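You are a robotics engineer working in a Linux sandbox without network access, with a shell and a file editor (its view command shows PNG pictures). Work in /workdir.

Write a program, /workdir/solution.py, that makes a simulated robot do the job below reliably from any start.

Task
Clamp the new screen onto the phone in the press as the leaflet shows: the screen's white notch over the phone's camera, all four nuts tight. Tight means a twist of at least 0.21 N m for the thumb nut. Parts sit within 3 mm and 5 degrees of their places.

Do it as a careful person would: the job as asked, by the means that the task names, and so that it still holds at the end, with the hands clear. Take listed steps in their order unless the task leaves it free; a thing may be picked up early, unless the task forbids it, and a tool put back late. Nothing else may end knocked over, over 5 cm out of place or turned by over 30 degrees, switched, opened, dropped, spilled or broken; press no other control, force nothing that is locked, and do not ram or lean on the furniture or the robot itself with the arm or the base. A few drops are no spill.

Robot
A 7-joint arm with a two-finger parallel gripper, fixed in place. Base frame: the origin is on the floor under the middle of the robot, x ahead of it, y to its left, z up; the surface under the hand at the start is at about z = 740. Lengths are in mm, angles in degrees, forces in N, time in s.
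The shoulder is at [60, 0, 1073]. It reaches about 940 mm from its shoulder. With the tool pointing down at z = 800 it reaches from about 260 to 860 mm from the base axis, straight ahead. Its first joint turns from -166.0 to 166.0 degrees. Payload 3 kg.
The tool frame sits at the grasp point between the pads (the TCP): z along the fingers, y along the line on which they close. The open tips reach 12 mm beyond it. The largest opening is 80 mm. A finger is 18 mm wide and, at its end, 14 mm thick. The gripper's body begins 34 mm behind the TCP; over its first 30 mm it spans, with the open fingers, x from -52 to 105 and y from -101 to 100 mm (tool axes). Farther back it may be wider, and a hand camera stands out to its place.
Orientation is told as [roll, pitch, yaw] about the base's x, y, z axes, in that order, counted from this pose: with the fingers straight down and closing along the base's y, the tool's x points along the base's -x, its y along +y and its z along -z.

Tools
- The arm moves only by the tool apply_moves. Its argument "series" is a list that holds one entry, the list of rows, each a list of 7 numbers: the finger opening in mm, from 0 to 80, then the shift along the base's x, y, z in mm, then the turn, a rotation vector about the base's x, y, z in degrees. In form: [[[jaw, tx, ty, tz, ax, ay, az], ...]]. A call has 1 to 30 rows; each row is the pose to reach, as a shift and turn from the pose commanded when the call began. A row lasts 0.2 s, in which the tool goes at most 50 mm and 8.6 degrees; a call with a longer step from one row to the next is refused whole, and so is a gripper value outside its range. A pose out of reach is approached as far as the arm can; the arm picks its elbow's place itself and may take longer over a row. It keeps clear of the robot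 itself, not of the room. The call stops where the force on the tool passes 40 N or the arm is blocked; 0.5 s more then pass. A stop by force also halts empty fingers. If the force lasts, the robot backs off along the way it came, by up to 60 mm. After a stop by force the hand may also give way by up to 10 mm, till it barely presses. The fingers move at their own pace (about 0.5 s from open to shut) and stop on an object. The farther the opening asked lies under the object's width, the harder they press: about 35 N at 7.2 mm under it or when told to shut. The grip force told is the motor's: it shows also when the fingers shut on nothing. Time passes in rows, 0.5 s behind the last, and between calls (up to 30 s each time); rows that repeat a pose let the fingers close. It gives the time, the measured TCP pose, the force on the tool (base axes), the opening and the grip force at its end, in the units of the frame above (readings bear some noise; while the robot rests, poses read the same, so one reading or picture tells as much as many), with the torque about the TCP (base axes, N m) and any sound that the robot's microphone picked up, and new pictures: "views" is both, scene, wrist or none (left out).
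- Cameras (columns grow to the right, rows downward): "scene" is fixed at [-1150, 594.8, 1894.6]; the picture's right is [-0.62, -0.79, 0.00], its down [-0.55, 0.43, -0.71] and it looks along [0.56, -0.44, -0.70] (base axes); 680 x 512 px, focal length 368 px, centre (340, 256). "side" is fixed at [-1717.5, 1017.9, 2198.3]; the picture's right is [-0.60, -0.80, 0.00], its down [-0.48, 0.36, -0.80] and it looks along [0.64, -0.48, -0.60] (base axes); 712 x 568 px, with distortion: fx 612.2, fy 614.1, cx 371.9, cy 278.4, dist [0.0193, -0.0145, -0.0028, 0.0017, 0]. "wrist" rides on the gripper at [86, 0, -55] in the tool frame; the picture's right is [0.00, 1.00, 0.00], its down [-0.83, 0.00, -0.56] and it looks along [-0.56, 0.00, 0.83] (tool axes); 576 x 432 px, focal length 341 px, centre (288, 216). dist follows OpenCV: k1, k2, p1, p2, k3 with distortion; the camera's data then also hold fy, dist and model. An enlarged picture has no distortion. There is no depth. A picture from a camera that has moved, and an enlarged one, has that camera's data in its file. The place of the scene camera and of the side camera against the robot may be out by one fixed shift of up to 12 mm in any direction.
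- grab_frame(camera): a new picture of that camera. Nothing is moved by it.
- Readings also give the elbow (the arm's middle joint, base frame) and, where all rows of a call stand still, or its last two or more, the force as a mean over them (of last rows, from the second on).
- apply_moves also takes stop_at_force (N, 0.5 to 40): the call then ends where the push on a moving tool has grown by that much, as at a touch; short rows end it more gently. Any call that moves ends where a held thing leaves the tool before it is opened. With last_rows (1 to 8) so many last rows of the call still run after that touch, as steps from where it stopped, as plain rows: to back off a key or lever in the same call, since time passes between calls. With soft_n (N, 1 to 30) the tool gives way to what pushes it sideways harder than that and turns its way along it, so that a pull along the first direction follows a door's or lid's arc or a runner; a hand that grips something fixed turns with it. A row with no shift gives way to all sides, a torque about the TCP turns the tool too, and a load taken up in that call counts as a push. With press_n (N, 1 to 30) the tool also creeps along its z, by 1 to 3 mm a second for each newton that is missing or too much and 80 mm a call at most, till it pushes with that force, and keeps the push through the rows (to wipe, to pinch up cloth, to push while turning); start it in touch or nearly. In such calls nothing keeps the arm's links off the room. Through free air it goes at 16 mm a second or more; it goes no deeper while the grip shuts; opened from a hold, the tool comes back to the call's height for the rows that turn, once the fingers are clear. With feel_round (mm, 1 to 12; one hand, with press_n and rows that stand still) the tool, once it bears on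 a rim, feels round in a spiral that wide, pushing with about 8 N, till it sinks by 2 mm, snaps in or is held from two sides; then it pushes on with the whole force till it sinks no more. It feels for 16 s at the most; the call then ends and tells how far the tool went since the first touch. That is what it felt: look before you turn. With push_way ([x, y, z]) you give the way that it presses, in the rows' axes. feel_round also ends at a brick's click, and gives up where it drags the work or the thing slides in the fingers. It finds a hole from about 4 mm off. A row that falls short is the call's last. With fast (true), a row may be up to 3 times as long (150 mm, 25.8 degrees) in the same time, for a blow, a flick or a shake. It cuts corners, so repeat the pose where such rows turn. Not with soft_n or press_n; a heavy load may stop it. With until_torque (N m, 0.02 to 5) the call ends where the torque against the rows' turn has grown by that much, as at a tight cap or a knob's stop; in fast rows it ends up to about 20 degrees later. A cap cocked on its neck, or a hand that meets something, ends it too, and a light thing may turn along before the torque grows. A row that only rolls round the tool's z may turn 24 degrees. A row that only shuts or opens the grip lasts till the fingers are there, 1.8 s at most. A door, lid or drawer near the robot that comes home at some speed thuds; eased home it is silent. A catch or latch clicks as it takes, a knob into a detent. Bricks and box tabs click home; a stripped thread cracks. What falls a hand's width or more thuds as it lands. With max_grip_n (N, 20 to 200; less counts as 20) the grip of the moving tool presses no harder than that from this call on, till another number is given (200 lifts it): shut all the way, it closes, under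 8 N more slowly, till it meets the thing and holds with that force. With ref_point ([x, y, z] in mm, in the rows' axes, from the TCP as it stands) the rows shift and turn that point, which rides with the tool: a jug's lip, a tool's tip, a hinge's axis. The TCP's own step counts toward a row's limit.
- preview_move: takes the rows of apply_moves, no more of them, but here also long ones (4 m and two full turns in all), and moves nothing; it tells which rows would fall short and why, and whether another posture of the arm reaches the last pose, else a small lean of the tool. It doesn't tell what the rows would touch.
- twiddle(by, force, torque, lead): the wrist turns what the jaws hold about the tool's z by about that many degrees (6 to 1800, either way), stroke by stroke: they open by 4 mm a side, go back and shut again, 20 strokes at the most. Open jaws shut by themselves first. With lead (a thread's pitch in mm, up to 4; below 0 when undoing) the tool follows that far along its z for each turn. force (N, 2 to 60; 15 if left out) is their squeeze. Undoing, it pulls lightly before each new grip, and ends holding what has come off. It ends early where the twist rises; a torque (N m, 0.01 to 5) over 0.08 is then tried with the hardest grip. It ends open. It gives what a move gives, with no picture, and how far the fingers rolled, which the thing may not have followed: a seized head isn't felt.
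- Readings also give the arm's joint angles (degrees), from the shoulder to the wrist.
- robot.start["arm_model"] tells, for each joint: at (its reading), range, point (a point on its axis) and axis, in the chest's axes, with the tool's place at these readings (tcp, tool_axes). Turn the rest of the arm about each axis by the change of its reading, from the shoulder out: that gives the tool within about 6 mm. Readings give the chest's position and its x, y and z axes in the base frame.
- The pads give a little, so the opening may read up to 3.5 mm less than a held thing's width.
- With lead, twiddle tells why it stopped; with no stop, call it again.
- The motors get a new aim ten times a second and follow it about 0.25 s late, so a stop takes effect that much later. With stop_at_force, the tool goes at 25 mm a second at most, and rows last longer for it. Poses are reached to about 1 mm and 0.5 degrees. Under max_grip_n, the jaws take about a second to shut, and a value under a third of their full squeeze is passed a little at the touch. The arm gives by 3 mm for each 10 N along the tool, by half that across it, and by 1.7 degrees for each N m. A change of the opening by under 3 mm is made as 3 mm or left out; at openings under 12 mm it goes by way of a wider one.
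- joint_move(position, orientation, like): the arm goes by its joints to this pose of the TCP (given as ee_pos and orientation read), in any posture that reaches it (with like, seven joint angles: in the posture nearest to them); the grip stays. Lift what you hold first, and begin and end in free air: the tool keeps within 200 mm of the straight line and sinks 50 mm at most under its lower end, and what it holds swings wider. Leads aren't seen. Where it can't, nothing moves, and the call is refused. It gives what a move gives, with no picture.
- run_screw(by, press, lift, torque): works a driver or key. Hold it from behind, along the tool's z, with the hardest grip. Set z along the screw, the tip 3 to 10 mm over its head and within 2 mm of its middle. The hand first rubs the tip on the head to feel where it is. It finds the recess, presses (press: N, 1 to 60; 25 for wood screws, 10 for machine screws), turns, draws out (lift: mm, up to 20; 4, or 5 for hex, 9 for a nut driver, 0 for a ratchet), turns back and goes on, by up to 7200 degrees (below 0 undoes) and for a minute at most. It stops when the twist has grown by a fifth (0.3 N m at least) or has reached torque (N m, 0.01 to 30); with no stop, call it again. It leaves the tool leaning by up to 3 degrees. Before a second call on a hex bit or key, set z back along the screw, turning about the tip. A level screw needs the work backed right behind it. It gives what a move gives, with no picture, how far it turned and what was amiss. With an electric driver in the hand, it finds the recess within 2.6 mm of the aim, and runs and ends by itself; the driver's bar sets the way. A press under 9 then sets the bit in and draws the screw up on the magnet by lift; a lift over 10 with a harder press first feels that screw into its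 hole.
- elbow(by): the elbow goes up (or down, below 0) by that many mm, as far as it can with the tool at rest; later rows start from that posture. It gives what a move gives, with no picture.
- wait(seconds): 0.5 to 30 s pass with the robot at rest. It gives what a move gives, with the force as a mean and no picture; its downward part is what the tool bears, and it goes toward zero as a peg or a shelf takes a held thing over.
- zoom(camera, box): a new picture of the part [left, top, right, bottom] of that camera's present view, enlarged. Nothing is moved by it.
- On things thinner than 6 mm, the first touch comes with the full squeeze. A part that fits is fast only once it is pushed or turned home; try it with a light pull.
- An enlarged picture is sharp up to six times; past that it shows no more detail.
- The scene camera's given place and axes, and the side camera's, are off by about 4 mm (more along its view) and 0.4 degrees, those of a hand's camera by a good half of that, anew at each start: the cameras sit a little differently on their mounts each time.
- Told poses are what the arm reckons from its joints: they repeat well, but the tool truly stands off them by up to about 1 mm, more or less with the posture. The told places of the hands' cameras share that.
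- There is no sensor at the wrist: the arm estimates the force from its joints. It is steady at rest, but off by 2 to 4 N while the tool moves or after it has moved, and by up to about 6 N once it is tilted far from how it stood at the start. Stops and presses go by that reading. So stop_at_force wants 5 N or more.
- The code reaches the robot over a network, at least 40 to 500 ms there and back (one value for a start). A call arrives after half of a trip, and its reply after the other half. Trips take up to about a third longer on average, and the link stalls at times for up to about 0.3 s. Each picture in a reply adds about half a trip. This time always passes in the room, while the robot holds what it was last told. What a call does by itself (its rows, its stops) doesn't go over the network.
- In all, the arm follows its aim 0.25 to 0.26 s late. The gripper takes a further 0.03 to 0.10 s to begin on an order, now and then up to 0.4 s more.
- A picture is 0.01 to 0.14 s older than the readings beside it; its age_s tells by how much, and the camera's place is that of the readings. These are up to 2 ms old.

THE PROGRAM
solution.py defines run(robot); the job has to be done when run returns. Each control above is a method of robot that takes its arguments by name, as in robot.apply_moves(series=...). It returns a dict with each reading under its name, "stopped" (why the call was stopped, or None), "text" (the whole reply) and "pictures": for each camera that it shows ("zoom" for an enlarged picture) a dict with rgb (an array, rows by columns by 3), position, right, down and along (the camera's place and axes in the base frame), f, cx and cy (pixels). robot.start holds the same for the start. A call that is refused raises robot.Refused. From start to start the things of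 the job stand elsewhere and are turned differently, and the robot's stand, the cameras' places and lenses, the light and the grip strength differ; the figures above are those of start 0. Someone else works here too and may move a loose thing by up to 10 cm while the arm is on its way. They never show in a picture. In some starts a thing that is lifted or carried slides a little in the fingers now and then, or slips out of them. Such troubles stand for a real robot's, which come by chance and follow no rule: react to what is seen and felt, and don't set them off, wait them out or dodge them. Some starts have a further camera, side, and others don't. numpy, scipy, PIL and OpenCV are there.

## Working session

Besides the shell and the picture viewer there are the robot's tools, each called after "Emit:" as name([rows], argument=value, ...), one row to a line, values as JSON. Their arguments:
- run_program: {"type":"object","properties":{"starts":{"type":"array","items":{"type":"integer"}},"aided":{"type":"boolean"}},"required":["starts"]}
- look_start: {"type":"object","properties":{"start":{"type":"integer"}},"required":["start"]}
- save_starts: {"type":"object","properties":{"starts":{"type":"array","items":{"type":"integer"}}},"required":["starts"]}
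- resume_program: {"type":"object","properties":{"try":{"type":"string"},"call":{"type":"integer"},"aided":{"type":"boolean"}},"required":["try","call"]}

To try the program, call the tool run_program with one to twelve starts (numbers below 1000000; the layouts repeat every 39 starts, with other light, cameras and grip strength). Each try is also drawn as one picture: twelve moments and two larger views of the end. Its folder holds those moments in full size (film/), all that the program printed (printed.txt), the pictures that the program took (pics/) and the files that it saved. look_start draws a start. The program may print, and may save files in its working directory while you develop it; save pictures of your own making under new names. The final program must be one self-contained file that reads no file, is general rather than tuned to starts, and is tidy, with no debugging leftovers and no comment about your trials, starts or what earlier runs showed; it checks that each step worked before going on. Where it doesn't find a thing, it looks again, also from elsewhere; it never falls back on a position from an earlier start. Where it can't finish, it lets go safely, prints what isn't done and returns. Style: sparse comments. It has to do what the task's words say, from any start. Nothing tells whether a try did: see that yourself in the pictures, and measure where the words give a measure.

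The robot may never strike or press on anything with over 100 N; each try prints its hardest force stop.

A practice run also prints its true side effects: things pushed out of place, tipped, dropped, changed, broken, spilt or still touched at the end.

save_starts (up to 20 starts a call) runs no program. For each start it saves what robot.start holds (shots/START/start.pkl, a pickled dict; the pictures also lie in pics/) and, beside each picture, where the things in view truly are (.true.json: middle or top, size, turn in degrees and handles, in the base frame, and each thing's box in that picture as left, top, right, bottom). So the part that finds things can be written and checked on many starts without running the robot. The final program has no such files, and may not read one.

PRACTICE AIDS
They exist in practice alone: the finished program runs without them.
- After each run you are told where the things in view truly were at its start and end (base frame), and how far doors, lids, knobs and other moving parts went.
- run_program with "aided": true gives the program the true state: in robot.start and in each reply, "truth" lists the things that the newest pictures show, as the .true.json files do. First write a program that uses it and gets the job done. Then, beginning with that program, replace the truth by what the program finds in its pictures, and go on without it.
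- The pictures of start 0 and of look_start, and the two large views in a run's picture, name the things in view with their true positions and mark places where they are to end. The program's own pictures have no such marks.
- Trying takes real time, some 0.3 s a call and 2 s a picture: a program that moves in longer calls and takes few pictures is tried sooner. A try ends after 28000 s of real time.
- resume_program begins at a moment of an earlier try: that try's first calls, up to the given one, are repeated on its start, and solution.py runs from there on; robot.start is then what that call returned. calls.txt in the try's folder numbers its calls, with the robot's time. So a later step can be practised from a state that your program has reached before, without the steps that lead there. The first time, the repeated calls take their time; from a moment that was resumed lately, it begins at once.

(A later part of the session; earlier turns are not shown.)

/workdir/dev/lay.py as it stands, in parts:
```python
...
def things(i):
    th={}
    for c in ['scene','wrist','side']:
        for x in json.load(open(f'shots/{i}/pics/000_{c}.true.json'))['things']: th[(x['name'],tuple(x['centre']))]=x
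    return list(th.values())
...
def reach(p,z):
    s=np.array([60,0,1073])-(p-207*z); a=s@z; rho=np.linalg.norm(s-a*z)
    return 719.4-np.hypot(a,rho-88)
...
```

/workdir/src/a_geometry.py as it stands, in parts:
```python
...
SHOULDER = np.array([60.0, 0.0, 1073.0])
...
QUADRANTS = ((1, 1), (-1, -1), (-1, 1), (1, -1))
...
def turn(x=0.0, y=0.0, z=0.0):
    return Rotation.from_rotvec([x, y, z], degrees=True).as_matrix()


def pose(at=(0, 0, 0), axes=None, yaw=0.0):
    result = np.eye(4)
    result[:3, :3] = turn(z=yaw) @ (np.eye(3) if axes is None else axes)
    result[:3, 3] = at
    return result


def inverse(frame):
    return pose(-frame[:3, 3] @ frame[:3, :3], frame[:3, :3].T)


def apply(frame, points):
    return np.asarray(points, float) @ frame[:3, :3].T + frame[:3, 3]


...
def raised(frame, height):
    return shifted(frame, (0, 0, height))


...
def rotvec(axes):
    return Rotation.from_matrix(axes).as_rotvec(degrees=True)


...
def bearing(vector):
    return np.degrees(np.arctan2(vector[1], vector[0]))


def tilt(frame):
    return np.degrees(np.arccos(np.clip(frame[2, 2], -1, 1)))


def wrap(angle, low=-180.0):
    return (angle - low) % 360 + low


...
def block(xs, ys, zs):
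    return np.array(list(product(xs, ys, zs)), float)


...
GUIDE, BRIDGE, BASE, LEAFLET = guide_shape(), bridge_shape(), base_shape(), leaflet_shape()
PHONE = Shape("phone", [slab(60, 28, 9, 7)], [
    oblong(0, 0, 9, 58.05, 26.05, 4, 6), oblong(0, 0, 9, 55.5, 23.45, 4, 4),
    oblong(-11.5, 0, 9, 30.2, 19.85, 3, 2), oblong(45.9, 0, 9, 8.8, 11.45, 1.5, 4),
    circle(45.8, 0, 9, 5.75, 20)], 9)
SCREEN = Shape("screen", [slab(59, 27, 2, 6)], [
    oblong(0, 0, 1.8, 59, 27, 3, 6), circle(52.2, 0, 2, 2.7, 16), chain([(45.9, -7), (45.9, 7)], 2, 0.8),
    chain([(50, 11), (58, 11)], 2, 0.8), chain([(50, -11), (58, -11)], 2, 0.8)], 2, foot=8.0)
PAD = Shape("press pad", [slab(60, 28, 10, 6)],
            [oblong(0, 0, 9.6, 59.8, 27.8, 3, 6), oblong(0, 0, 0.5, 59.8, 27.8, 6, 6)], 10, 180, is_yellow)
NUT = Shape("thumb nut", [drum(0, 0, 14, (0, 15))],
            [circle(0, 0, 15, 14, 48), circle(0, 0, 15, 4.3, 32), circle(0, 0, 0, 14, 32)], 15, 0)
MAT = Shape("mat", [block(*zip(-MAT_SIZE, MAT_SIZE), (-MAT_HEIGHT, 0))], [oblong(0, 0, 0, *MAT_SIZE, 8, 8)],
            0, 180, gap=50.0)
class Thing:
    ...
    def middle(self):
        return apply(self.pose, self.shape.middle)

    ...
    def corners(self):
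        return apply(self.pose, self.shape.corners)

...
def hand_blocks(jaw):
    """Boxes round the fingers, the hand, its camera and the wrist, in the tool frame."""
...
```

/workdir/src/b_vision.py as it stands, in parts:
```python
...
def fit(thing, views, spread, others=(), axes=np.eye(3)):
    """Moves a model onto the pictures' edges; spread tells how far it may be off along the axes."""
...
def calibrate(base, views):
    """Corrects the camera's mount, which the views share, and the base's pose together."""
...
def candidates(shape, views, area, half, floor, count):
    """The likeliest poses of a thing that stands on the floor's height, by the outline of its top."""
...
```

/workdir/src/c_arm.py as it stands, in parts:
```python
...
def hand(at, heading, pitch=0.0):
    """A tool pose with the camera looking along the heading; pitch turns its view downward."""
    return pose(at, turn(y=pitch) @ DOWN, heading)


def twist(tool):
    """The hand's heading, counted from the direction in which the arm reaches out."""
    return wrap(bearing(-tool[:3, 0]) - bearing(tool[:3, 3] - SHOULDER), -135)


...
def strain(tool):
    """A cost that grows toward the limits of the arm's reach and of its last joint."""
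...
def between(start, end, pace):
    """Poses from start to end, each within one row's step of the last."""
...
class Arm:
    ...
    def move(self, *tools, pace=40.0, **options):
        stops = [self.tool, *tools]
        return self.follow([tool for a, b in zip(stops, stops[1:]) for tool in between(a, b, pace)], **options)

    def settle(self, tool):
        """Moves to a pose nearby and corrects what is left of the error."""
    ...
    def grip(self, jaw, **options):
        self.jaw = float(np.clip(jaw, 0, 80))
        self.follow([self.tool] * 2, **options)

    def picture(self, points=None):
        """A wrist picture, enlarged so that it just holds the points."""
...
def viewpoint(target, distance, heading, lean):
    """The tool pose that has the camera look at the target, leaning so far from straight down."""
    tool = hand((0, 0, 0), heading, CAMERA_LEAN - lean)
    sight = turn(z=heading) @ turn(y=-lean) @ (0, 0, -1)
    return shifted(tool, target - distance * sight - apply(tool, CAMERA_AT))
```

```bash
cd /workdir; cat src/c_arm.py; cat dev/t1.py; cat dev/lay.py; cat dev/e4.py; cat dev/t2.py
```

```text
# The arm

CAMERA_AT, CAMERA_LEAN = np.array([86.0, 0.0, -55.0]), 34.2


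def hand(at, heading, pitch=0.0):
    """A tool pose with the camera looking along the heading; pitch turns its view downward."""
    return pose(at, turn(y=pitch) @ DOWN, heading)


def twist(tool):
    """The hand's heading, counted from the direction in which the arm reaches out."""
    return wrap(bearing(-tool[:3, 0]) - bearing(tool[:3, 3] - SHOULDER), -135)


def wrist_distance(tool):
    back = SHOULDER - apply(tool, (0, 0, -207))
    axial = back @ tool[:3, 2]
    return np.hypot(axial, np.linalg.norm(back - axial * tool[:3, 2]) - 88)


def strain(tool):
    """A cost that grows toward the limits of the arm's reach and of its last joint."""
    distance, angle = wrist_distance(tool), twist(tool)
    if distance > 715 or not -112 < angle < 202:
        return np.inf
    return (max(distance - 690, 0) / 8 + max(215 - distance, 0) / 15
            + max(-75 - angle, angle - 165, 0) / 8 + abs(angle - 20) / 150)


def between(start, end, pace):
    """Poses from start to end, each within one row's step of the last."""
    ends = []
    for tool in (start, end):
        heading = bearing(tool[:3, 3] - SHOULDER) + twist(tool)
        ends.append(np.r_[tool[:3, 3], heading, rotvec(turn(z=-heading) @ tool[:3, :3] @ DOWN)])
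    way = ends[1] - ends[0]
    rows = max(np.linalg.norm(way[:3]) / pace, np.hypot(way[3], 1.3 * np.linalg.norm(way[4:])) / 7.5, 1e-6)
    steps = np.r_[0.5, np.ones(int(np.ceil(rows)) - 1), 0.5] if rows > 0.5 else np.ones(1)
    states = ends[0] + np.outer(np.cumsum(steps) / steps.sum(), way)
    return [pose(state[:3], turn(*state[4:]) @ DOWN, state[3]) for state in states]


class Arm:
    def __init__(self, robot):
        self.robot, self.mount = robot, np.eye(4)
        self.note(robot.start)
        self.jaw = 80.0

    def note(self, reply):
        spin = Rotation.from_euler("xyz", reply["orientation"], degrees=True).as_matrix()
        self.reply, self.tool, self.width = reply, pose(reply["ee_pos"], spin @ DOWN), reply["gripper_width"]
        return reply

    def follow(self, path, **options):
        """Runs through the poses; tells whether nothing stopped the hand."""
        for first in range(0, len(path), 21):
            rows = [[float(value) for value in (self.jaw, *(tool[:3, 3] - self.tool[:3, 3]),
                                                *rotvec(tool[:3, :3] @ self.tool[:3, :3].T))]
                    for tool in path[first:first + 21]]
            if self.note(self.robot.apply_moves(series=[rows], **options))["stopped"]:
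                return False
        return True

    def move(self, *tools, pace=40.0, **options):
        stops = [self.tool, *tools]
        return self.follow([tool for a, b in zip(stops, stops[1:]) for tool in between(a, b, pace)], **options)

    def settle(self, tool):
        """Moves to a pose nearby and corrects what is left of the error."""
        for _ in range(3):
            distance, angle = apart(self.tool, tool)
            if distance < 0.2 and angle < 0.2:
                break
            if not self.move(tool, pace=15.0):
                return False
        return apart(self.tool, tool)[0] < 1.5

    def grip(self, jaw, **options):
        self.jaw = float(np.clip(jaw, 0, 80))
        self.follow([self.tool] * 2, **options)

    def picture(self, points=None):
        """A wrist picture, enlarged so that it just holds the points."""
        told = self.robot.start["pictures"]["wrist"]
        size = np.array(told["rgb"].shape[1::-1])
        low, high = np.zeros(2), size
        if points is not None:
            camera = self.tool @ pose(CAMERA_AT, turn(y=-CAMERA_LEAN) @ turn(z=90)) @ self.mount
            local = apply(inverse(camera), points)
            pixels = local[:, :2] / local[:, 2:].clip(20) * told["f"] + (told["cx"], told["cy"])
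            low, high = (pixels.min(0) - 8).clip(0, size), (pixels.max(0) + 8).clip(0, size)
        half = size * max(((high - low) / size).max(), 1 / 6) / 2
        centre = ((low + high) / 2).clip(half, size - half)
        reply = self.robot.zoom(camera="wrist", box=[float(v) for v in (*(centre - half), *(centre + half))])
        return View(reply["pictures"]["zoom"], self.tool, self.width, self.mount)


def viewpoint(target, distance, heading, lean):
    """The tool pose that has the camera look at the target, leaning so far from straight down."""
    tool = hand((0, 0, 0), heading, CAMERA_LEAN - lean)
    sight = turn(z=heading) @ turn(y=-lean) @ (0, 0, -1)
    return shifted(tool, target - distance * sight - apply(tool, CAMERA_AT))
import sys,pickle,time
exec(open('src/a_geometry.py').read()+open('src/b_vision.py').read())
def ori2R(o): return Rotation.from_euler('xyz', o, degrees=True).as_matrix() @ DOWN
def draw(view, things, others=(), s=2):
    im=cv2.resize(view.rgb[...,::-1],None,fx=s,fy=s,interpolation=cv2.INTER_CUBIC)
    for t in things:
        P=apply(t.pose,t.shape.edges[view.sees(t,others),:3])
        for u in view.project(P)[0]: cv2.circle(im,tuple(np.round(((u+.5)*s-.5)*8).astype(int).tolist()),7,(0,255,0),-1,16,3)
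    return im
if __name__=='__main__':
    L = pickle.load(open('runs/005_start3/geo3.pkl','rb'))
    mount=np.eye(4)
    V=lambda n:[View(l['pic'],pose(l['p'],l['R']),l['jaw'],mount) for l in L if l['name']==n]
    t=time.time(); base=Thing(BASE,pose((471,20,746),yaw=-88)); print(calibrate(base,V('base')),time.time()-t)
    np.set_printoptions(precision=2,suppress=True)
    print(mount[:3,3],rotvec(mount[:3,:3]),base.pose[:3,3],rotvec(base.pose[:3,:3]))
    out=[]
    for n,S,p,yaw in (('base',BASE,(469,23,746),-89),('guide',GUIDE,(405,404,746),-175),('screen',SCREEN,(480,278,754),-90),('phone',PHONE,(597,74,746),-84),('pad',PAD,(367,-161,746),-110),('bridge',BRIDGE,(503,-196,746),94),('nut',NUT,(389,-261,746),0)):
        for k,v in enumerate(V(n)):
            t=time.time()
            c=candidates(S,[v],pose(p),(60,60),747,3); t1=time.time()-t
            r=fit(c[0],[v],(2,2,2,3,3,3)); t2=time.time()-t-t1
            print(n,[round(x.match,2) for x in c],r.pose[:3,3],np.array([tilt(r.pose),bearing(r.pose[:3,0]),r.match,t1,t2]))
            if k==0: out.append(draw(v,[r],s=1))
    out.append(out[0]*0); cv2.imwrite('tmp/m.png',np.vstack([np.hstack(out[:3]),np.hstack(out[3:6])]))
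import json, numpy as np, cv2
from scipy.spatial.transform import Rotation as Rot
def things(i):
    th={}
    for c in ['scene','wrist','side']:
        for x in json.load(open(f'shots/{i}/pics/000_{c}.true.json'))['things']: th[(x['name'],tuple(x['centre']))]=x
    return list(th.values())
def Rz(a): return Rot.from_euler('z',a,degrees=True).as_matrix()
def reach(p,z):
    s=np.array([60,0,1073])-(p-207*z); a=s@z; rho=np.linalg.norm(s-a*z)
    return 719.4-np.hypot(a,rho-88)
def outline(t):
    a,b=t['size'][0]/2,t['size'][1]/2
    if 'nut' in t['name']:
        k=np.linspace(0,6.28,40); P=np.c_[a*np.cos(k),a*np.sin(k)]
    else:
        k=np.linspace(-1,1,60); P=np.vstack([np.c_[a*k,0*k+b],np.c_[a*k,0*k-b],np.c_[0*k+a,b*k],np.c_[0*k-a,b*k]])
    return P@Rz(t['yaw'])[:2,:2].T+t['centre'][:2]
if __name__=='__main__':
  for i in range(29):
    T=things(i); s=''
    P=[t for t in T if 'mat' not in t['name'] and 'leaf' not in t['name']]
    for t in P:
        c=np.array(t['centre']); c[2]=762
        if reach(c,np.array([0,0,-1.]))<10:
            best={}
            for off in (0,20,40):
              for roll in (0,6):
                best[off,roll]=max(reach(c+R@[o,0,0],R@Rot.from_euler('xy',[rl,pt],degrees=True).apply([0,0,-1.])) for R in ([Rz(t['yaw'])] if 'guide' not in t['name'] else [Rz(t['yaw']),Rz(t['yaw']+90)]) for o in (-off,off) for pt in range(-30,31,5) for rl in (-roll,roll))
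            s+=f"\n      far {t['name']} r={np.hypot(c[0]-60,c[1]):.0f} "+str({k:round(v) for k,v in best.items()})
    G=[]
    for a in range(len(P)):
        for b in range(a):
            d=np.linalg.norm(outline(P[a])[:,None]-outline(P[b]),axis=2).min()
            if d<22: G.append(f"{P[a]['name'].split()[-1]}-{P[b]['name'].split()[-1]} {d:.0f}")
    sc=[t for t in T if t['name']=='new screen'][0]; R=Rz(sc['yaw']); m=np.array(sc['centre'])+R@[215,0,0]
    loc={t['name'].split()[-1]:None for t in P}
    Q=np.vstack([(np.c_[outline(t),np.zeros(len(outline(t)))]-m)@R for t in P])
    lf=[np.round((np.array(t['centre'])-m)@R)[:2].tolist()+[t['yaw']-sc['yaw']] for t in T if 'leaf' in t['name']]
    print(i,G,Q.min(0)[:2].round(),Q.max(0)[:2].round(),lf,s)

import pickle
def run(robot):
    arm = Arm(robot); log=[]
    T0 = robot.start['truth']
    def keep(tag, v):
        log.append((tag, dict(v.__dict__, tones={})))
        print(tag, arm.reply['t'], arm.reply['joint angles'], arm.reply['stopped'], np.round(apart(arm.tool, want),2), round(twist(arm.tool)))
        return v
    az0 = bearing(arm.tool[:3,3]-SHOULDER)
    azs = [-30,15,60,105]
    if az0 > 40: azs = azs[::-1]
    views=[]
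    for a in azs:
        want = viewpoint(np.r_[SHOULDER[:2],BENCH_Z] + turn(z=a)@(560,0,0), 540, a, 16)
        arm.move(raised(arm.tool, max(0,1100-arm.tool[2,3])), want)
        views.append(keep('sweep', arm.picture()))
    c = candidates(MAT, views, pose((300,300,0)), (450,500), BENCH_Z+6, 3)
    print([(round(x.match,2), x.pose[:2,3].round(), round(bearing(x.pose[:3,0]))) for x in c])
    mat = fit(c[0], views, (6,6,.5,.02,.02,1))
    if mat.pose[:2,1] @ (mat.pose[:3,3]-SHOULDER)[:2] < 0: mat.pose = mat.pose @ pose(yaw=180)
    print('mat', mat.match, mat.pose[:3,3], bearing(mat.pose[:3,0]))
    out = bearing(mat.pose[:3,1])
    xs = [-330,-110,110,330]
    if apply(inverse(mat.pose), arm.tool[:3,3])[0] > 0: xs = xs[::-1]
    views=[]
    for x in xs:
        want = viewpoint(apply(mat.pose,(x,0,0)), 480, out, 10)
        arm.move(want)
        views.append(keep('survey', arm.picture(apply(mat.pose, block((x-150,x+150),(-225,225),(0,))))))
    c = [fit(x, views, (3,3,1,.2,.2,2)) for x in candidates(BASE, views, mat.pose, (430,200), 746, 4)]
    print('base',[round(x.match,2) for x in c])
    base = max(c, key=lambda x:x.match)
    az = bearing(base.middle-SHOULDER)
    views=[]
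    for h, lean, d in ((-60,10,300),(-30,38,230),(30,12,230),(75,38,300),(120,15,280)):
        want = viewpoint(base.middle, d, az+h, lean)
        arm.move(want)
        views.append(keep('cal', arm.picture(base.corners)))
    print(calibrate(base, views), arm.mount[:3,3], rotvec(arm.mount[:3,:3]), base.pose[:3,3])
    pickle.dump((log,T0), open('survey.pkl','wb'))
from t1 import *
from lay import things
np.set_printoptions(precision=2,suppress=True)
for i in range(29):
    s=pickle.load(open(f'shots/{i}/start.pkl','rb'))
    tool=pose(s['ee_pos'],ori2R(s['orientation']))
    sc=[t for t in things(i) if t['name']=='new screen'][0]; m=np.array(sc['centre'])+turn(z=sc['yaw'])@[215,0,0]
    r=f'{i}'
    for cams in (['scene'],['scene','wrist']):
        V=[View(s['pictures'][c],tool,80) for c in cams]
        t=time.time()
        c=candidates(MAT,V,pose((*tool[:2,3],0)),(480,480),746,4)
        f=[fit(x,V[:1],(8,8,.5,.02,.02,1)) for x in c]
        r+=f" | {np.array([x.match for x in c])} {np.array([x.match for x in f])} err {(c[0].pose[:2,3]-m[:2]).round()} {wrap(2*(bearing(c[0].pose[:3,0])-sc['yaw']))/2:.1f} {time.time()-t:.1f}s"
    print(r)
```

View /workdir/start0/pics/000_scene.png

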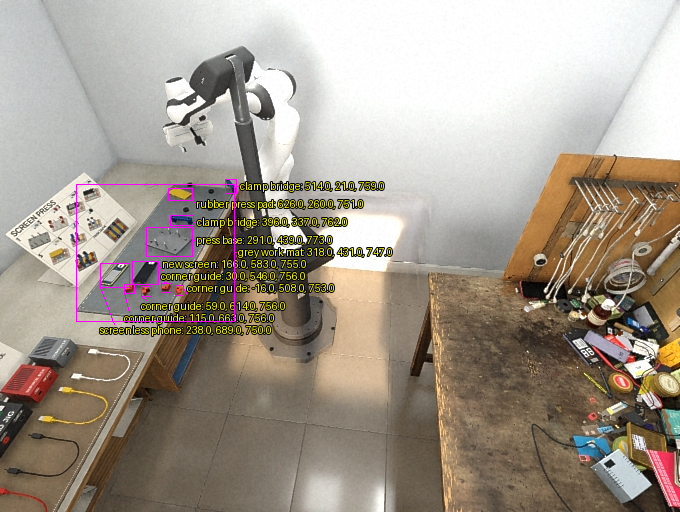

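View /workdir/start0/pics/000_wrist.png

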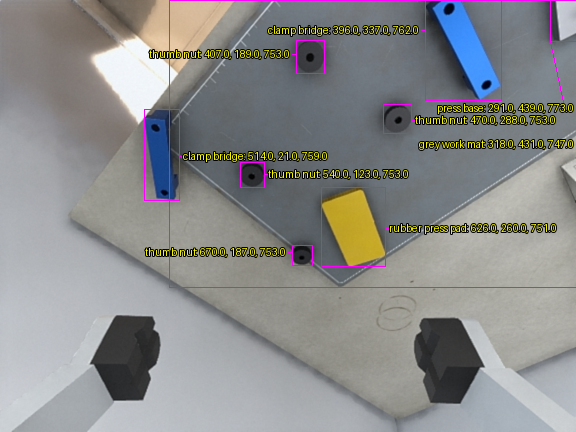

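```bash
cd /workdir; python3 - <<'E'
import json
d=json.load(open('shots/0/pics/000_scene.true.json'))
for t in d['things']: print(t)
print([k for k in d])
E
ls runs; ls runs/007_start0 runs/007_start0/pics; cat runs/007_start0/printed.txt; cat dev/mont.py
```

```text
{'name': 'press base', 'centre': [291.0, 439.0, 773.0], 'size': [170.0, 110.0, 54.0], 'yaw': -151.0, 'tilt': 0, 'foot_top_z': [746.0, 800.0], 'box': [146, 227, 192, 256]}
{'name': 'corner guide', 'centre': [30.0, 546.0, 756.0], 'size': [26.0, 26.0, 20.0], 'yaw': 138.0, 'tilt': 0, 'foot_top_z': [746.0, 766.0], 'box': [161, 283, 171, 292]}
{'name': 'corner guide', 'centre': [59.0, 614.0, 756.0], 'size': [26.0, 26.0, 20.0], 'yaw': -9.0, 'tilt': 0, 'foot_top_z': [746.0, 766.0], 'box': [141, 286, 151, 296]}
{'name': 'corner guide', 'centre': [115.0, 663.0, 756.0], 'size': [26.0, 26.0, 20.0], 'yaw': 156.0, 'tilt': 0, 'foot_top_z': [746.0, 766.0], 'box': [124, 284, 134, 293]}
{'name': 'corner guide', 'centre': [-16.0, 508.0, 753.0], 'size': [26.0, 26.0, 20.0], 'yaw': 1.0, 'tilt': 27, 'foot_top_z': [736.0, 771.0], 'box': [175, 285, 183, 295]}
{'name': 'screenless phone', 'centre': [238.0, 689.0, 750.0], 'size': [120.0, 56.0, 9.0], 'yaw': -50.0, 'tilt': 0, 'foot_top_z': [746.0, 755.0], 'box': [100, 263, 129, 287]}
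{'name': 'new screen', 'centre': [166.0, 583.0, 755.0], 'size': [118.0, 54.0, 2.0], 'yaw': -45.0, 'tilt': 0, 'foot_top_z': [754.0, 756.0], 'box': [132, 261, 158, 284]}
{'name': 'rubber press pad', 'centre': [626.0, 260.0, 751.0], 'size': [120.0, 56.0, 10.0], 'yaw': -156.0, 'tilt': 0, 'foot_top_z': [746.0, 756.0], 'box': [168, 188, 192, 200]}
{'name': 'clamp bridge', 'centre': [396.0, 337.0, 762.0], 'size': [22.0, 104.0, 32.0], 'yaw': 130.0, 'tilt': 0, 'foot_top_z': [746.0, 778.0], 'box': [170, 215, 193, 225]}
{'name': 'clamp bridge', 'centre': [514.0, 21.0, 759.0], 'size': [22.0, 104.0, 32.0], 'yaw': -96.0, 'tilt': 4, 'foot_top_z': [740.0, 779.0], 'box': [225, 179, 236, 193]}
{'name': 'thumb nut', 'centre': [540.0, 123.0, 753.0], 'size': [28.0, 28.0, 15.0], 'yaw': 91.0, 'tilt': 0, 'foot_top_z': [746.0, 761.0]}
{'name': 'thumb nut', 'centre': [407.0, 189.0, 753.0], 'size': [28.0, 28.0, 15.0], 'yaw': 40.0, 'tilt': 0, 'foot_top_z': [746.0, 761.0]}
{'name': 'thumb nut', 'centre': [670.0, 187.0, 753.0], 'size': [28.0, 28.0, 15.0], 'yaw': 55.0, 'tilt': 0, 'foot_top_z': [746.0, 761.0]}
{'name': 'thumb nut', 'centre': [470.0, 288.0, 753.0], 'size': [28.0, 28.0, 15.0], 'yaw': -86.0, 'tilt': 0, 'foot_top_z': [746.0, 761.0]}
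{'name': 'grey work mat', 'centre': [318.0, 431.0, 747.0], 'size': [858.0, 349.0, 14.0], 'yaw': -45.0, 'tilt': 0, 'foot_top_z': [740.0, 754.0], 'box': [76, 184, 234, 321]}
['time_s', 'things']
004_start3
005_start3
006_start18
007_start0
007_start24
runs/007_start0:
calls.txt
film
film.png
pics
printed.txt
solution.py
survey.pkl

runs/007_start0/pics:
000_scene.json
000_scene.png
000_side.json
000_side.png
000_wrist.json
000_wrist.png
002_zoom.json
002_zoom.png
005_zoom.json
005_zoom.png
007_zoom.json
007_zoom.png
010_zoom.json
010_zoom.png
012_zoom.json
012_zoom.png
015_zoom.json
015_zoom.png
017_zoom.json
017_zoom.png
019_zoom.json
019_zoom.png
022_zoom.json
022_zoom.png
024_zoom.json
024_zoom.png
027_zoom.json
027_zoom.png
029_zoom.json
029_zoom.png
032_zoom.json
032_zoom.png
sweep 3.2 [4.4, -14.1, -23.7, 116.5, -3.8, 91.1, 6.5] stopped in row 13: the force on the tool passed its limit at 40 N (the readings are from after the stop); the commanded pose is now the measured one [78.65  6.83] -2
sweep 6.1 [20.5, -3.3, -5.2, 103.8, -0.2, 97.7, 0.5] None [0.8  0.19] 0
sweep 9.5 [40.8, -3.3, 18.6, 103.6, 0.9, 98.1, -0.6] None [0.65 0.47] 0
sweep 12.9 [60.5, -5.0, 42.8, 104.2, 2.3, 97.3, -2.6] None [0.5  0.53] 0
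[(np.float64(0.68), array([322., 427.]), 135), (np.float64(0.61), array([222., 522.]), 136), (np.float64(0.56), array([457., 287.]), 134)]
mat 0.8065173116089613 [317.31372548 435.23822871 746.67371638] -45.37261670822082
survey 16.9 [66.4, 35.5, 28.8, 61.1, 1.6, 103.4, 48.2] None [0.59 0.16] -45
survey 19.3 [45.5, 7.9, 24.1, 97.8, 7.3, 96.7, 24.8] None [0.29 0.38] -27
survey 21.7 [32.8, -1.5, 13.5, 108.3, 1.1, 97.3, 1.6] None [0.75 0.11] -2
survey 24.0 [21.5, 4.7, 3.2, 100.9, -8.2, 97.2, -19.2] None [0.84 0.11] 23
base [np.float64(0.85), np.float64(0.3), np.float64(0.25), np.float64(0.22)]
cal 27.8 [37.6, 6.7, 18.6, 123.0, 18.4, 66.7, 44.2] None [0.77 0.43] -60
cal 30.3 [42.7, -0.2, 23.1, 148.1, -3.6, 29.0, 36.5] None [0.6  0.29] -33
cal 33.5 [43.2, 17.9, 23.9, 118.8, -17.9, 66.5, -14.9] None [0.74 0.25] 30
cal 36.2 [29.4, -2.1, 21.1, 138.9, 6.8, 42.9, -91.7] None [0.9  0.28] 86
cal 39.0 [35.5, -1.3, 28.8, 139.9, -29.1, 35.9, -95.0] None [0.74 0.4 ] 121
True [ 0.37750975 -0.93765802 -1.01446896] [ 0.23835839 -0.13145199 -0.38185403] [290.33504972 438.8671533  746.33455229]
import sys, cv2, numpy as np
out=sys.argv[1]; cols=int(sys.argv[2]); sc=float(sys.argv[3]); fs=sys.argv[4:]
ims=[]
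for f in fs:
    im=cv2.imread(f); im=cv2.resize(im,None,fx=sc,fy=sc,interpolation=cv2.INTER_CUBIC if sc>1 else cv2.INTER_AREA)
    cv2.putText(im,'/'.join(f.split('/')[-3::2])[-28:],(3,12),0,0.4,(0,255,0),1); ims.append(im)
h=max(i.shape[0] for i in ims); w=max(i.shape[1] for i in ims)
M=np.zeros((h*((len(ims)+cols-1)//cols),w*cols,3),np.uint8)
for k,i in enumerate(ims): M[k//cols*h:k//cols*h+i.shape[0],k%cols*w:k%cols*w+i.shape[1]]=i
cv2.imwrite(out,M)
```

```bash
cd /workdir; python3 - <<'E'
import pickle,sys
sys.path.insert(0,'dev')
from t1 import *
from lay import things
np.set_printoptions(precision=1,suppress=True)
for i in range(29):
    s=pickle.load(open(f'shots/{i}/start.pkl','rb'))
    T=things(i)
    sc=[t for t in T if t['name']=='new screen'][0]; R=turn(z=sc['yaw']); m=np.array(sc['centre'])+R@[215,0,0]
    b=[t for t in T if t['name']=='press base'][0]
    print(i,s['chest position'],np.array(s['ee_pos']),np.array(s['orientation']),'mat',m[:2],sc['yaw'],'shoulder in mat',((SHOULDER-m)@R)[:2],'base',((np.array(b['centre'])-m)@R)[:2],wrap(b['yaw']-sc['yaw']),round(np.hypot(b['centre'][0]-60,b['centre'][1])), s['pictures']['wrist']['f'])
print(s.keys())
E
```

```text
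0 [0.1, 0.2, 1073.0] [ 434.3  169.1 1076.3] [-0.1  0.   0.1] mat [318. 431.] -45.0 shoulder in mat [ 122.3 -487.2] base [-24.8 -13.4] -106.0 496 341.0
1 [-0.1, 0.1, 1073.0] [ 492.8  191.7 1036.5] [0. 0. 0.] mat [389. 502.] -45.0 shoulder in mat [ 122.3 -587.6] base [-22.7  24. ] -53.0 629 341.0
2 [0.0, -0.1, 1073.0] [ 151.9  436.9 1045.3] [0. 0. 0.] mat [318. 502.] -45.0 shoulder in mat [ 172.5 -537.4] base [71.4 67.2] -146.0 613 341.0
3 [0.1, 0.1, 1073.1] [ 465.7  135.9 1047.9] [0. 0. 0.] mat [480.  63.] -90.0 shoulder in mat [  63. -420.] base [ 40. -11.] 1.0 410 341.0
4 [-0.1, -0.0, 1073.2] [ 135.8  379.9 1075.9] [0. 0. 0.] mat [283. 467.] -45.0 shoulder in mat [ 172.5 -487.9] base [-16.3  51.6] -163.0 572 341.0
5 [0.0, -0.0, 1073.2] [ 408.7  382.6 1010.2] [0. 0. 0.] mat [389. 502.] -45.0 shoulder in mat [ 122.3 -587.6] base [ 4.9 38.9] -99.0 637 341.0
6 [-0.1, 0.1, 1073.0] [ 414.7   54.2 1067.6] [-0.1 -0.1  0. ] mat [368. 524.] -45.0 shoulder in mat [ 152.7 -588.3] base [-28.3  26.9] 162.0 641 341.0
7 [-0.0, 0.1, 1072.9] [ 321.6  439.9 1088.5] [0. 0. 0.] mat [354. 537.] -45.0 shoulder in mat [ 171.8 -587.6] base [ 28.2 -46.7] 2.0 560 341.0
8 [0.0, -0.1, 1073.1] [ 187.4  408.9 1022.3] [0. 0. 0.] mat [247. 431.] -45.0 shoulder in mat [ 172.5 -437. ] base [-15.6  29.7] 27.0 503 341.0
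9 [0.1, 0.1, 1073.0] [ 318.3  432.9 1066.4] [0. 0. 0.] mat [283. 537.] -45.0 shoulder in mat [ 222.  -537.4] base [-7.8 60.1] 60.0 640 341.0
10 [-0.0, -0.2, 1072.9] [ 379.4  165.  1092.4] [0. 0. 0.] mat [354. 537.] -45.0 shoulder in mat [ 171.8 -587.6] base [ 50.2 -36.1] 65.0 565 341.0
11 [0.0, 0.0, 1073.0] [ 425.4  268.6 1055.5] [0. 0. 0.] mat [318. 431.] -45.0 shoulder in mat [ 122.3 -487.2] base [-20.5  78.5] 13.0 583 341.0
12 [-0.2, -0.1, 1072.9] [ 154.1  388.7 1027.6] [0.  0.1 0. ] mat [389. 502.] -45.0 shoulder in mat [ 122.3 -587.6] base [ 9.2 24.7] -119.0 623 341.0
13 [0.2, 0.0, 1073.0] [  23.1  437.2 1063.9] [0. 0. 0.] mat [212. 537.] -45.0 shoulder in mat [ 272.2 -487.2] base [49.5 90.5] 17.0 619 341.0
14 [-0.0, 0.0, 1072.8] [377.3 304.8 997. ] [0. 0. 0.] mat [283. 396.] -45.0 shoulder in mat [ 122.3 -437.7] base [ 9.9 42.4] 127.0 493 341.0
15 [0.1, -0.0, 1073.0] [ 428.4  145.8 1029.2] [0. 0. 0.] mat [630. 130.] -90.0 shoulder in mat [ 130. -570.] base [ 51. -30.] 169.0 546 341.0
16 [-0.0, 0.0, 1073.1] [ 423.2  106.  1039.5] [ 0.  -0.1  0. ] mat [354. 537.] -45.0 shoulder in mat [ 171.8 -587.6] base [-27.6  33.2] -88.0 652 341.0
17 [0.1, 0.1, 1073.0] [ 477.1  -86.4 1009.9] [0. 0. 0.] mat [580. 130.] -90.0 shoulder in mat [ 130. -520.] base [70. 11.] -96.0 534 341.0
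18 [0.1, -0.1, 1073.0] [ -28.1  487.6 1051.6] [0.  0.  0.1] mat [354. 467.] -45.0 shoulder in mat [ 122.3 -538.1] base [22.6 26.9] 92.0 574 341.0
19 [-0.2, 0.0, 1073.0] [ 445.8 -154.9 1082.8] [0. 0. 0.] mat [480. 230.] -90.0 shoulder in mat [ 230. -420.] base [-40.  -1.] -165.0 498 341.0
20 [0.0, -0.0, 1073.0] [ 163.2  497.6 1072.4] [0. 0. 0.] mat [354. 396.] -45.0 shoulder in mat [  72.1 -487.9] base [  9.2 -57.3] -121.0 435 341.0
21 [0.0, -0.1, 1073.1] [423.9 235.3 995.6] [-0.1  0.1 -0.1] mat [287. 462.] -45.0 shoulder in mat [ 166.1 -487.2] base [24.7  6.4] -150.0 513 341.0
22 [-0.1, 0.2, 1072.8] [210.4 364.5 994.9] [0. 0. 0.] mat [283. 537.] -45.0 shoulder in mat [ 222.  -537.4] base [-51.   14.1] 117.0 615 341.0
23 [-0.2, -0.1, 1072.9] [ 386.8  154.6 1040.8] [ 0.   0.1 -0.1] mat [389. 502.] -45.0 shoulder in mat [ 122.3 -587.6] base [-81.4  87. ] 87.0 705 341.0
24 [-0.1, 0.0, 1073.1] [  47.8  400.2 1050.3] [0. 0. 0.] mat [460. 502.] -45.0 shoulder in mat [  72.1 -637.8] base [-62.3  79.2] 111.0 729 341.0
25 [-0.0, -0.0, 1072.8] [ -93.5  476.5 1065.1] [0.1 0.  0. ] mat [283. 467.] -45.0 shoulder in mat [ 172.5 -487.9] base [  9.9 -58. ] 26.0 460 341.0
26 [0.0, -0.1, 1072.9] [ 482.5  -93.1 1040.5] [0. 0. 0.] mat [526. 130.] -90.0 shoulder in mat [ 130. -466.] base [51. 26.] -81.0 498 341.0
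27 [0.1, 0.0, 1073.0] [ 348.4 -160.7 1036.4] [0. 0. 0.] mat [530. 180.] -90.0 shoulder in mat [ 180. -470.] base [23. 63.] 11.0 556 341.0
28 [-0.1, -0.0, 1073.0] [ 466.1   33.1 1015.8] [0.  0.1 0.1] mat [424. 467.] -45.0 shoulder in mat [  72.8 -587.6] base [ 20.5 -57.3] 83.0 533 341.0
dict_keys(['stopped', 'text', 't', 'ee_pos', 'orientation', 'force', 'torque', 'gripper_width', 'grasp_force', 'joint angles', 'elbow', 'chest position', 'chest axes', 'pictures', 'arm_model'])
```

```bash
cd /workdir; cat > src/d_plan.py <<'E'


# Planning

Plan = namedtuple("Plan", "grasp width opening seat")

# Where the fingertips go on each part, the hand's heading there, and the width between them.
PINCHES = {
    GUIDE: [((0, 6.5, 6), 90, 26), ((6.5, 0, 6), 0, 26)],
    PHONE: [((x, 0, 1.8), 0, 56) for x in (0, -7, 7, -30, 30)],
    SCREEN: [((x, 0, -2.5), 0, 54) for x in (0, -7, 7)],
    PAD: [((x, 0, 2.5), 0, 56) for x in (0, -7, 7, -30, 30)],
    BRIDGE: [((x, 0, 23.8), 0, 22) for x in (0, -14, 14)],
    NUT: [((0, 0, 4), heading, 28) for heading in range(0, 180, 20)],
}


def grasps(shape):
    """Tool poses in the part's frame, each with the width held and a cost."""
    for (tips, heading, width), flip, pitch in product(PINCHES[shape], (0, 180), range(-32, 33, 8)):
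        tool = hand(np.add(tips, (0, 0, 9 * np.sin(np.radians(abs(pitch))))), heading + flip, pitch)
        off_centre = 0 if shape is GUIDE else abs(tips[0])
        yield tool @ pose((0, 0, -12)), width, abs(pitch) / 10 + off_centre / 8


def gaps(tool, boxes, clouds):
    """The distance from the boxes round a tool to each cloud of points, up to 30 mm."""
    low, high, back = boxes[:, :, 0], boxes[:, :, 1], inverse(tool)
    found = []
    for cloud in clouds:
        points = apply(back, cloud)
        points = points[((points > low.min(0) - 30) & (points < high.max(0) + 30)).all(1), None]
        found.append(np.sqrt((np.maximum(low - points, points - high).clip(0) ** 2).sum(2).min(initial=900)))
    return np.array(found)


def lowest(tool, boxes):
    return tool[2, 3] + (boxes * tool[2, :3, None]).min(2).sum(1).min()


def crowding(tool, jaw, clouds, floor):
    """A cost that grows as the hand comes near to things."""
    boxes = hand_blocks(jaw)
    if lowest(tool, boxes[5:]) < floor + 0.5 or lowest(tool, boxes[:5]) < floor + 6:
        return np.inf
    fingers, body = gaps(tool, boxes[5:], clouds), gaps(tool, boxes[:5], clouds)
    if fingers.min() < 0.4 or body.min() < 4:
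        return np.inf
    return ((6 - fingers).clip(0) ** 2).sum() / 8 + ((15 - body).clip(0) ** 2).sum() / 25


def plan_move(thing, seats, others, floor, level=False):
    """The best way to take a thing to one of the seats without changing the grip, or None."""
    options = []
    for grasp, width, cost in grasps(thing.shape):
        if level and tilt(grasp) < 179:
            continue
        cost += strain(thing.pose @ grasp)
        if cost < np.inf:
            options += [(cost + strain(seat @ grasp), grasp, width, seat) for seat in seats]
    clouds = [other.skin for other in others if other is not thing]
    best, least, openings = None, np.inf, {}
    for cost, grasp, width, seat in sorted(options, key=lambda option: option[0]):
        if cost >= least:
            break
        if id(grasp) not in openings:
            openings[id(grasp)] = min((crowding(thing.pose @ grasp, width + spare, clouds, floor) + 12 / spare, width + spare)
                                      for spare in (16, 10, 6, 3.5))
        extra, opening = openings[id(grasp)]
        if cost + extra < least:
            cost += extra + crowding(seat @ grasp, width + 6, clouds, floor - 3 * (thing.shape is SCREEN))
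            if cost < least:
                best, least = Plan(grasp, width, opening, seat), cost
    return best
E
cat > src/e_job.py <<'E'


# The job

KIT = {GUIDE: 4, PHONE: 1, SCREEN: 1, PAD: 1, BRIDGE: 2, NUT: 4}


class Job:
    def __init__(self, robot):
        self.robot, self.arm = robot, Arm(robot)
        self.mat = self.leaflet = self.base = self.held = None
        self.loose, self.built = [], []

    @property
    def floor(self):
        return self.mat.pose[2, 3]

    @property
    def things(self):
        built = [Thing(part.shape, self.base.pose @ part.pose) for part in self.built]
        return [thing for thing in (self.leaflet, self.base) if thing] + built + self.loose

    def travel(self, goal):
        """Goes to the goal over whatever stands between."""
        arm = self.arm
        boxes = hand_blocks(max(arm.jaw, arm.width))
        if self.held:
            boxes = np.vstack([boxes, [np.c_[self.held.corners.min(0), self.held.corners.max(0)]]])
        clouds = [thing.skin for thing in self.things]
        for first, last in sorted(product((0, 20, 40, 70, 120, 200), repeat=2), key=sum):
            stops = raised(arm.tool, first), raised(goal, last)
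            if all(lowest(tool, boxes) > self.floor + 12 and gaps(tool, boxes, clouds).min(initial=30) > 9
                   for tool in between(*stops, 20)):
                break
        return arm.move(*stops, goal) and arm.settle(goal)

    def look(self, target, distance, points, lean=15, heading=None):
        """Takes a picture of the points from a place that is free and in reach."""
        clouds = [thing.skin for thing in self.things]
        wanted = bearing(-self.arm.tool[:3, 0]) if heading is None else heading
        options = []
        for swing, slant, scale in product(range(-180, 180, 20), range(-20, 31, 10), (1, 0.85)):
            tool = viewpoint(target, distance * scale, wanted + swing, lean + slant)
            cost = 3 * strain(tool) + abs(swing) / (90 if heading is None else 30) + abs(slant) / 15 + 5 * (1 - scale)
            options.append((cost, tool))
        for cost, tool in sorted(options, key=lambda option: option[0]):
            if cost < np.inf and gaps(tool, hand_blocks(80), clouds).min(initial=30) > 25:
                self.travel(tool)
                break
        return self.arm.picture(points)

    def pick(self, thing, plan):
        arm = self.arm
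        arm.jaw = plan.opening
        self.travel(thing.pose @ pose((0, 0, 45)) @ plan.grasp)
        seen = fit(thing, [arm.picture(thing.corners)], (2, 2, 1.5, 2, 2, 3), self.things)
        note('hover', seen, thing)
        thing.pose = seen.pose
        tool = thing.pose @ plan.grasp
        arm.move(thing.pose @ pose((0, 0, 25)) @ plan.grasp)
        arm.settle(thing.pose @ pose((0, 0, 25)) @ plan.grasp)
        arm.move(tool, stop_at_force=10)
        note('down', tool)
        arm.grip(0)
        note('gripped', tool)
        self.loose.remove(thing)
        self.held = Thing(thing.shape, inverse(arm.tool) @ thing.pose)
        arm.move(raised(arm.tool, 20))

    def place(self, plan, seat, rise):
        arm = self.arm
        target = lambda: self.base.pose @ seat @ inverse(self.held.pose)
        self.travel(raised(target(), rise + 12))
        held = Thing(self.held.shape, arm.tool @ self.held.pose)
        seen = fit(held, [arm.picture(held.corners)], (2, 1, 2, 1, 4, 1), self.things, arm.tool[:3, :3])
        note('held', seen, held)
        self.held.pose = inverse(arm.tool) @ seen.pose
        base = fit(self.base, [arm.picture(self.base.corners)], (2, 2, 1, 0.1, 0.1, 1), self.things[2:] + [seen])
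        note('base', base, self.base)
        self.base = base
        arm.move(raised(target(), rise + 4))
        arm.settle(raised(target(), rise + 4))
        arm.move(raised(target(), 0.3), stop_at_force=10)
        note('seated', target())
        arm.grip(plan.width + 6)
        self.built.append(Thing(self.held.shape, seat))
        self.held = None
        arm.move(raised(arm.tool, 50))
        part = self.things[1 + len(self.built)]
        note('check', fit(part, [arm.picture(part.corners)], (2, 2, 2, 3, 3, 3), self.things[:1 + len(self.built)]), part)

    def install(self, shape, seats, rise):
        thing = min((thing for thing in self.loose if thing.shape is shape),
                    key=lambda thing: np.linalg.norm(thing.middle - self.base.middle))
        view = self.look(thing.middle, 220, thing.middle + block((-70, 70), (-70, 70), (0,)))
        seen = fit(thing, [view], (3, 3, 2, 3, 3, 4), self.things)
        note('look', seen, thing)
        thing.pose = seen.pose
        placed = [self.base.pose @ seat for seat in seats]
        plan = plan_move(thing, placed, self.things, self.floor, shape is NUT)
        seat = seats[[p is plan.seat for p in placed].index(True)]
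        print(shape.name, 'pitch', 180 - tilt(plan.grasp), plan.opening, twist(thing.pose @ plan.grasp), twist(plan.seat @ plan.grasp))
        self.pick(thing, plan)
        self.place(plan, seat, rise)
        return seat
E
cat > dev/h1.py <<'E'


import pickle
np.set_printoptions(precision=2, suppress=True)
JOB = None
def note(tag, a, b=None):
    arm = JOB.arm
    if b is None:
        print(f"  {tag}: t={arm.reply['t']} off", arm.tool[:3, 3] - a[:3, 3], rotvec(arm.tool[:3, :3] @ a[:3, :3].T), 'F', arm.reply['force'], 'w', arm.width, arm.reply['grasp_force'], arm.reply['stopped'])
    else:
        print(f"  {tag}: match {a.match:.2f} at", a.middle, 'moved', a.middle - b.middle, rotvec(a.pose[:3, :3] @ b.pose[:3, :3].T))

NAMES = {'corner guide': GUIDE, 'screenless phone': PHONE, 'new screen': SCREEN, 'rubber press pad': PAD, 'clamp bridge': BRIDGE, 'thumb nut': NUT}
def run(robot):
    global JOB
    JOB = job = Job(robot); arm = job.arm
    T = robot.start['truth']
    for t in T:
        if 'mat' in t['name']: job.mat = Thing(MAT, pose((*t['centre'][:2], 746), yaw=t['yaw']))
        if 'base' in t['name']: job.base = Thing(BASE, pose((*t['centre'][:2], 746), yaw=t['yaw']))
    job.leaflet = Thing(LEAFLET, job.mat.pose @ pose((0, 200, -6)))
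    az = bearing(job.base.middle - SHOULDER)
    views = [job.look(job.base.middle, d, job.base.corners, lean, az + h) for h, lean, d in ((-60,10,300),(-30,38,230),(30,12,230),(75,38,300),(120,15,280))]
    print(calibrate(job.base, views), arm.mount[:3,3], rotvec(arm.mount[:3,:3]), job.base.pose[:3,3])
    job.mat.pose[2, 3] = job.base.pose[2, 3]
    views = [job.look(apply(job.mat.pose, (x, 0, 0)), 480, apply(job.mat.pose, block((x-150,x+150),(-225,225),(0,))), 10, bearing(job.mat.pose[:3,1])) for x in (330,110,-110,-330)]
    for shape, n in KIT.items():
        c = [fit(x, views, (3,3,1,1,1,4)) for x in candidates(shape, views, job.mat.pose, (490, 220), job.floor, n + 3)]
        c.sort(key=lambda x: -x.match)
        print(shape.name, [(round(x.match, 2), x.middle.round().tolist()) for x in c])
        job.loose += c[:n]
    seats = [pose((i * 60.6, j * 28.6, 12), yaw=bearing((i, j)) - 45) for i, j in QUADRANTS]
    for _ in range(4):
        s = job.install(GUIDE, seats, 11); seats = [x for x in seats if x is not s]
    s = job.install(PHONE, [pose((0, 0, 12), yaw=y) for y in (0, 180)], 20)
    job.install(SCREEN, [raised(s, 9 + 3)], 11)
    job.built[-1].pose = raised(s, 9)
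    job.install(PAD, [pose((0, 0, 23), yaw=y) for y in (0, 180)], 9)
    for x in (26, -26):
        job.install(BRIDGE, [pose((x, 0, 12.5), yaw=y) for y in (90, -90)], 42)
    s = job.install(NUT, [pose((26, 42, 52), yaw=y) for y in range(0, 360, 30)], 3)
E
cat > build.sh <<'E'
cat src/a_geometry.py src/b_vision.py src/c_arm.py src/d_plan.py src/e_job.py "$@" > solution.py
E
sh build.sh dev/h1.py; python3 -c "import solution"
```

```text
(no output)
```

Emit:
run_program(starts=[3], aided=true)

```text
start 3: the program crashed; ended at 198 s after 174 calls; force stops 0; side effects: none; picture: runs/008_start3/film.png
truly, at the start (base frame, mm): press base middle [469.0, 23.0, 773.0], turned -89.0 degrees; corner guide middle [310.0, 310.0, 756.0], turned -65.0 degrees; corner guide middle [405.0, 404.0, 756.0], turned -175.0 degrees; corner guide middle [441.0, 484.0, 756.0], turned 85.0 degrees; corner guide middle [350.0, 159.0, 756.0], turned -16.0 degrees; screenless phone middle [597.0, 74.0, 750.0], turned -84.0 degrees; new screen middle [480.0, 278.0, 755.0], turned -90.0 degrees; rubber press pad middle [367.0, -161.0, 751.0], turned -110.0 degrees; clamp bridge middle [322.0, -30.0, 762.0], turned -23.0 degrees; clamp bridge middle [503.0, -196.0, 762.0], turned 4.0 degrees; thumb nut middle [414.0, -337.0, 753.0], turned -90.0 degrees; thumb nut middle [550.0, -271.0, 753.0], turned 36.0 degrees; thumb nut middle [575.0, -323.0, 753.0], turned -10.0 degrees; thumb nut middle [389.0, -261.0, 753.0], turned -68.0 degrees; grey work mat middle [481.0, 63.0, 747.0], turned -90.0 degrees; screen press leaflet middle [803.0, 110.0, 873.0], turned -93.0 degrees
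truly, at the end (base frame, mm): press base middle [469.0, 23.0, 773.0], turned -89.0 degrees; corner guide middle [499.0, -37.0, 768.0], turned -89.0 degrees; corner guide middle [441.0, -38.0, 768.0], turned -179.0 degrees; corner guide middle [439.0, 83.0, 768.0], turned 90.0 degrees; corner guide middle [497.0, 84.0, 768.0], turned 1.0 degrees; screenless phone middle [597.0, 74.0, 750.0], turned -84.0 degrees; new screen middle [480.0, 278.0, 755.0], turned -90.0 degrees; rubber press pad middle [367.0, -161.0, 751.0], turned -110.0 degrees; clamp bridge middle [322.0, -30.0, 762.0], turned -23.0 degrees; clamp bridge middle [503.0, -196.0, 762.0], turned 4.0 degrees; thumb nut middle [414.0, -337.0, 753.0], turned -90.0 degrees; thumb nut middle [550.0, -271.0, 753.0], turned 36.0 degrees; thumb nut middle [575.0, -323.0, 753.0], turned -10.0 degrees; thumb nut middle [389.0, -261.0, 753.0], turned -68.0 degrees; grey work mat middle [481.0, 63.0, 747.0], turned -90.0 degrees; screen press leaflet middle [803.0, 110.0, 873.0], turned -93.0 degrees
 0.56  0.02 -0.1 ] [ 0.02 -0.   -0.15]
  seated: t=120.8 off [-0.03 -0.33  0.92] [ 0.31 -0.2   0.09] F [-0.5, -2.3, 6.0] w 25.6 22.9 None
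  check: match 0.95 at [498.52 -38.13 769.83] moved [ 0.06 -0.5   0.83] [ 0.05 -0.07 -0.01]
  look: match 0.97 at [405.1  402.81 758.42] moved [-0.62 -0.56  1.37] [-0.21  0.35 -0.43]
corner guide pitch 0.0 42 45.63655451550926 97.40536415088192
  hover: match 0.95 at [405.15 402.44 757.67] moved [ 0.05 -0.37 -0.75] [-0.14 -0.25 -0.18]
  down: t=141.0 off [ 0.1  -0.15  0.04] [0.13 0.12 0.04] F [0.1, 0.5, 2.1] w 41.6 0.2 None
  gripped: t=142.2 off [-0.   -0.15  0.04] [0.13 0.12 0.04] F [0.6, 0.6, 2.5] w 25.6 22.6 None
  held: match 0.92 at [441.22 -38.2  792.36] moved [-0.38  0.27  0.31] [-0.19  0.13 -0.1 ]
  base: match 0.76 at [468.67  22.19 774.27] moved [-0.46 -0.43  0.29] [-0.    0.01  0.1 ]
  seated: t=155.6 off [-0.28 -0.45  0.54] [ 0.22 -0.15 -0.04] F [-1.6, 0.8, 4.4] w 25.6 23.6 None
  check: match 0.98 at [440.92 -39.1  769.78] moved [-0.   -0.29  0.43] [ 0.18 -0.35 -0.03]
  look: match 1.00 at [440.61 483.18 757.25] moved [-0.53 -0.53  0.1 ] [-0.28 -0.21 -0.13]
corner guide pitch 0.0 42 33.289631010950046 77.61271304446757
  hover: match 0.94 at [440.51 482.7  757.92] moved [-0.1  -0.48  0.67] [-0.11  0.32 -0.03]
  down: t=175.8 off [-0.62  0.03 -0.12] [-0.04 -0.15 -0.06] F [-1.6, 0.6, 5.0] w 41.6 0.0 None
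  gripped: t=177.1 off [-0.42 -0.07  0.18] [ 0.06 -0.16  0.24] F [-1.4, 1.3, 2.1] w 25.5 23.4 None
  held: match 0.94 at [437.91  82.12 792.12] moved [-0.42  0.1  -0.1 ] [-0.08 -0.38 -0.03]
  base: match 0.84 at [468.54  22.13 774.36] moved [-0.12 -0.06  0.08] [-0.02 -0.05 -0.2 ]
  seated: t=189.3 off [-0.09 -0.5   0.51] [ 0.4  -0.04 -0.17] F [1.9, -0.4, 1.9] w 25.5 23.3 None
  check: match 0.95 at [438.95  81.84 769.92] moved [-0.36 -0.57  0.61] [ 0.07 -0.08 -0.37]
  look: match 0.98 at [596.57  73.59 752.51] moved [-0.51  0.02  0.  ] [ 0.19  1.09 -0.16]
Traceback (most recent call last):
  File "solution.py", line 816, in run
    s = job.install(PHONE, [pose((0, 0, 12), yaw=y) for y in (0, 180)], 20)
  File "solution.py", line 777, in install
    seat = seats[[p is plan.seat for p in placed].index(True)]
                       ^^^^^^^^^
AttributeError: 'NoneType' object has no attribute 'seat'
```

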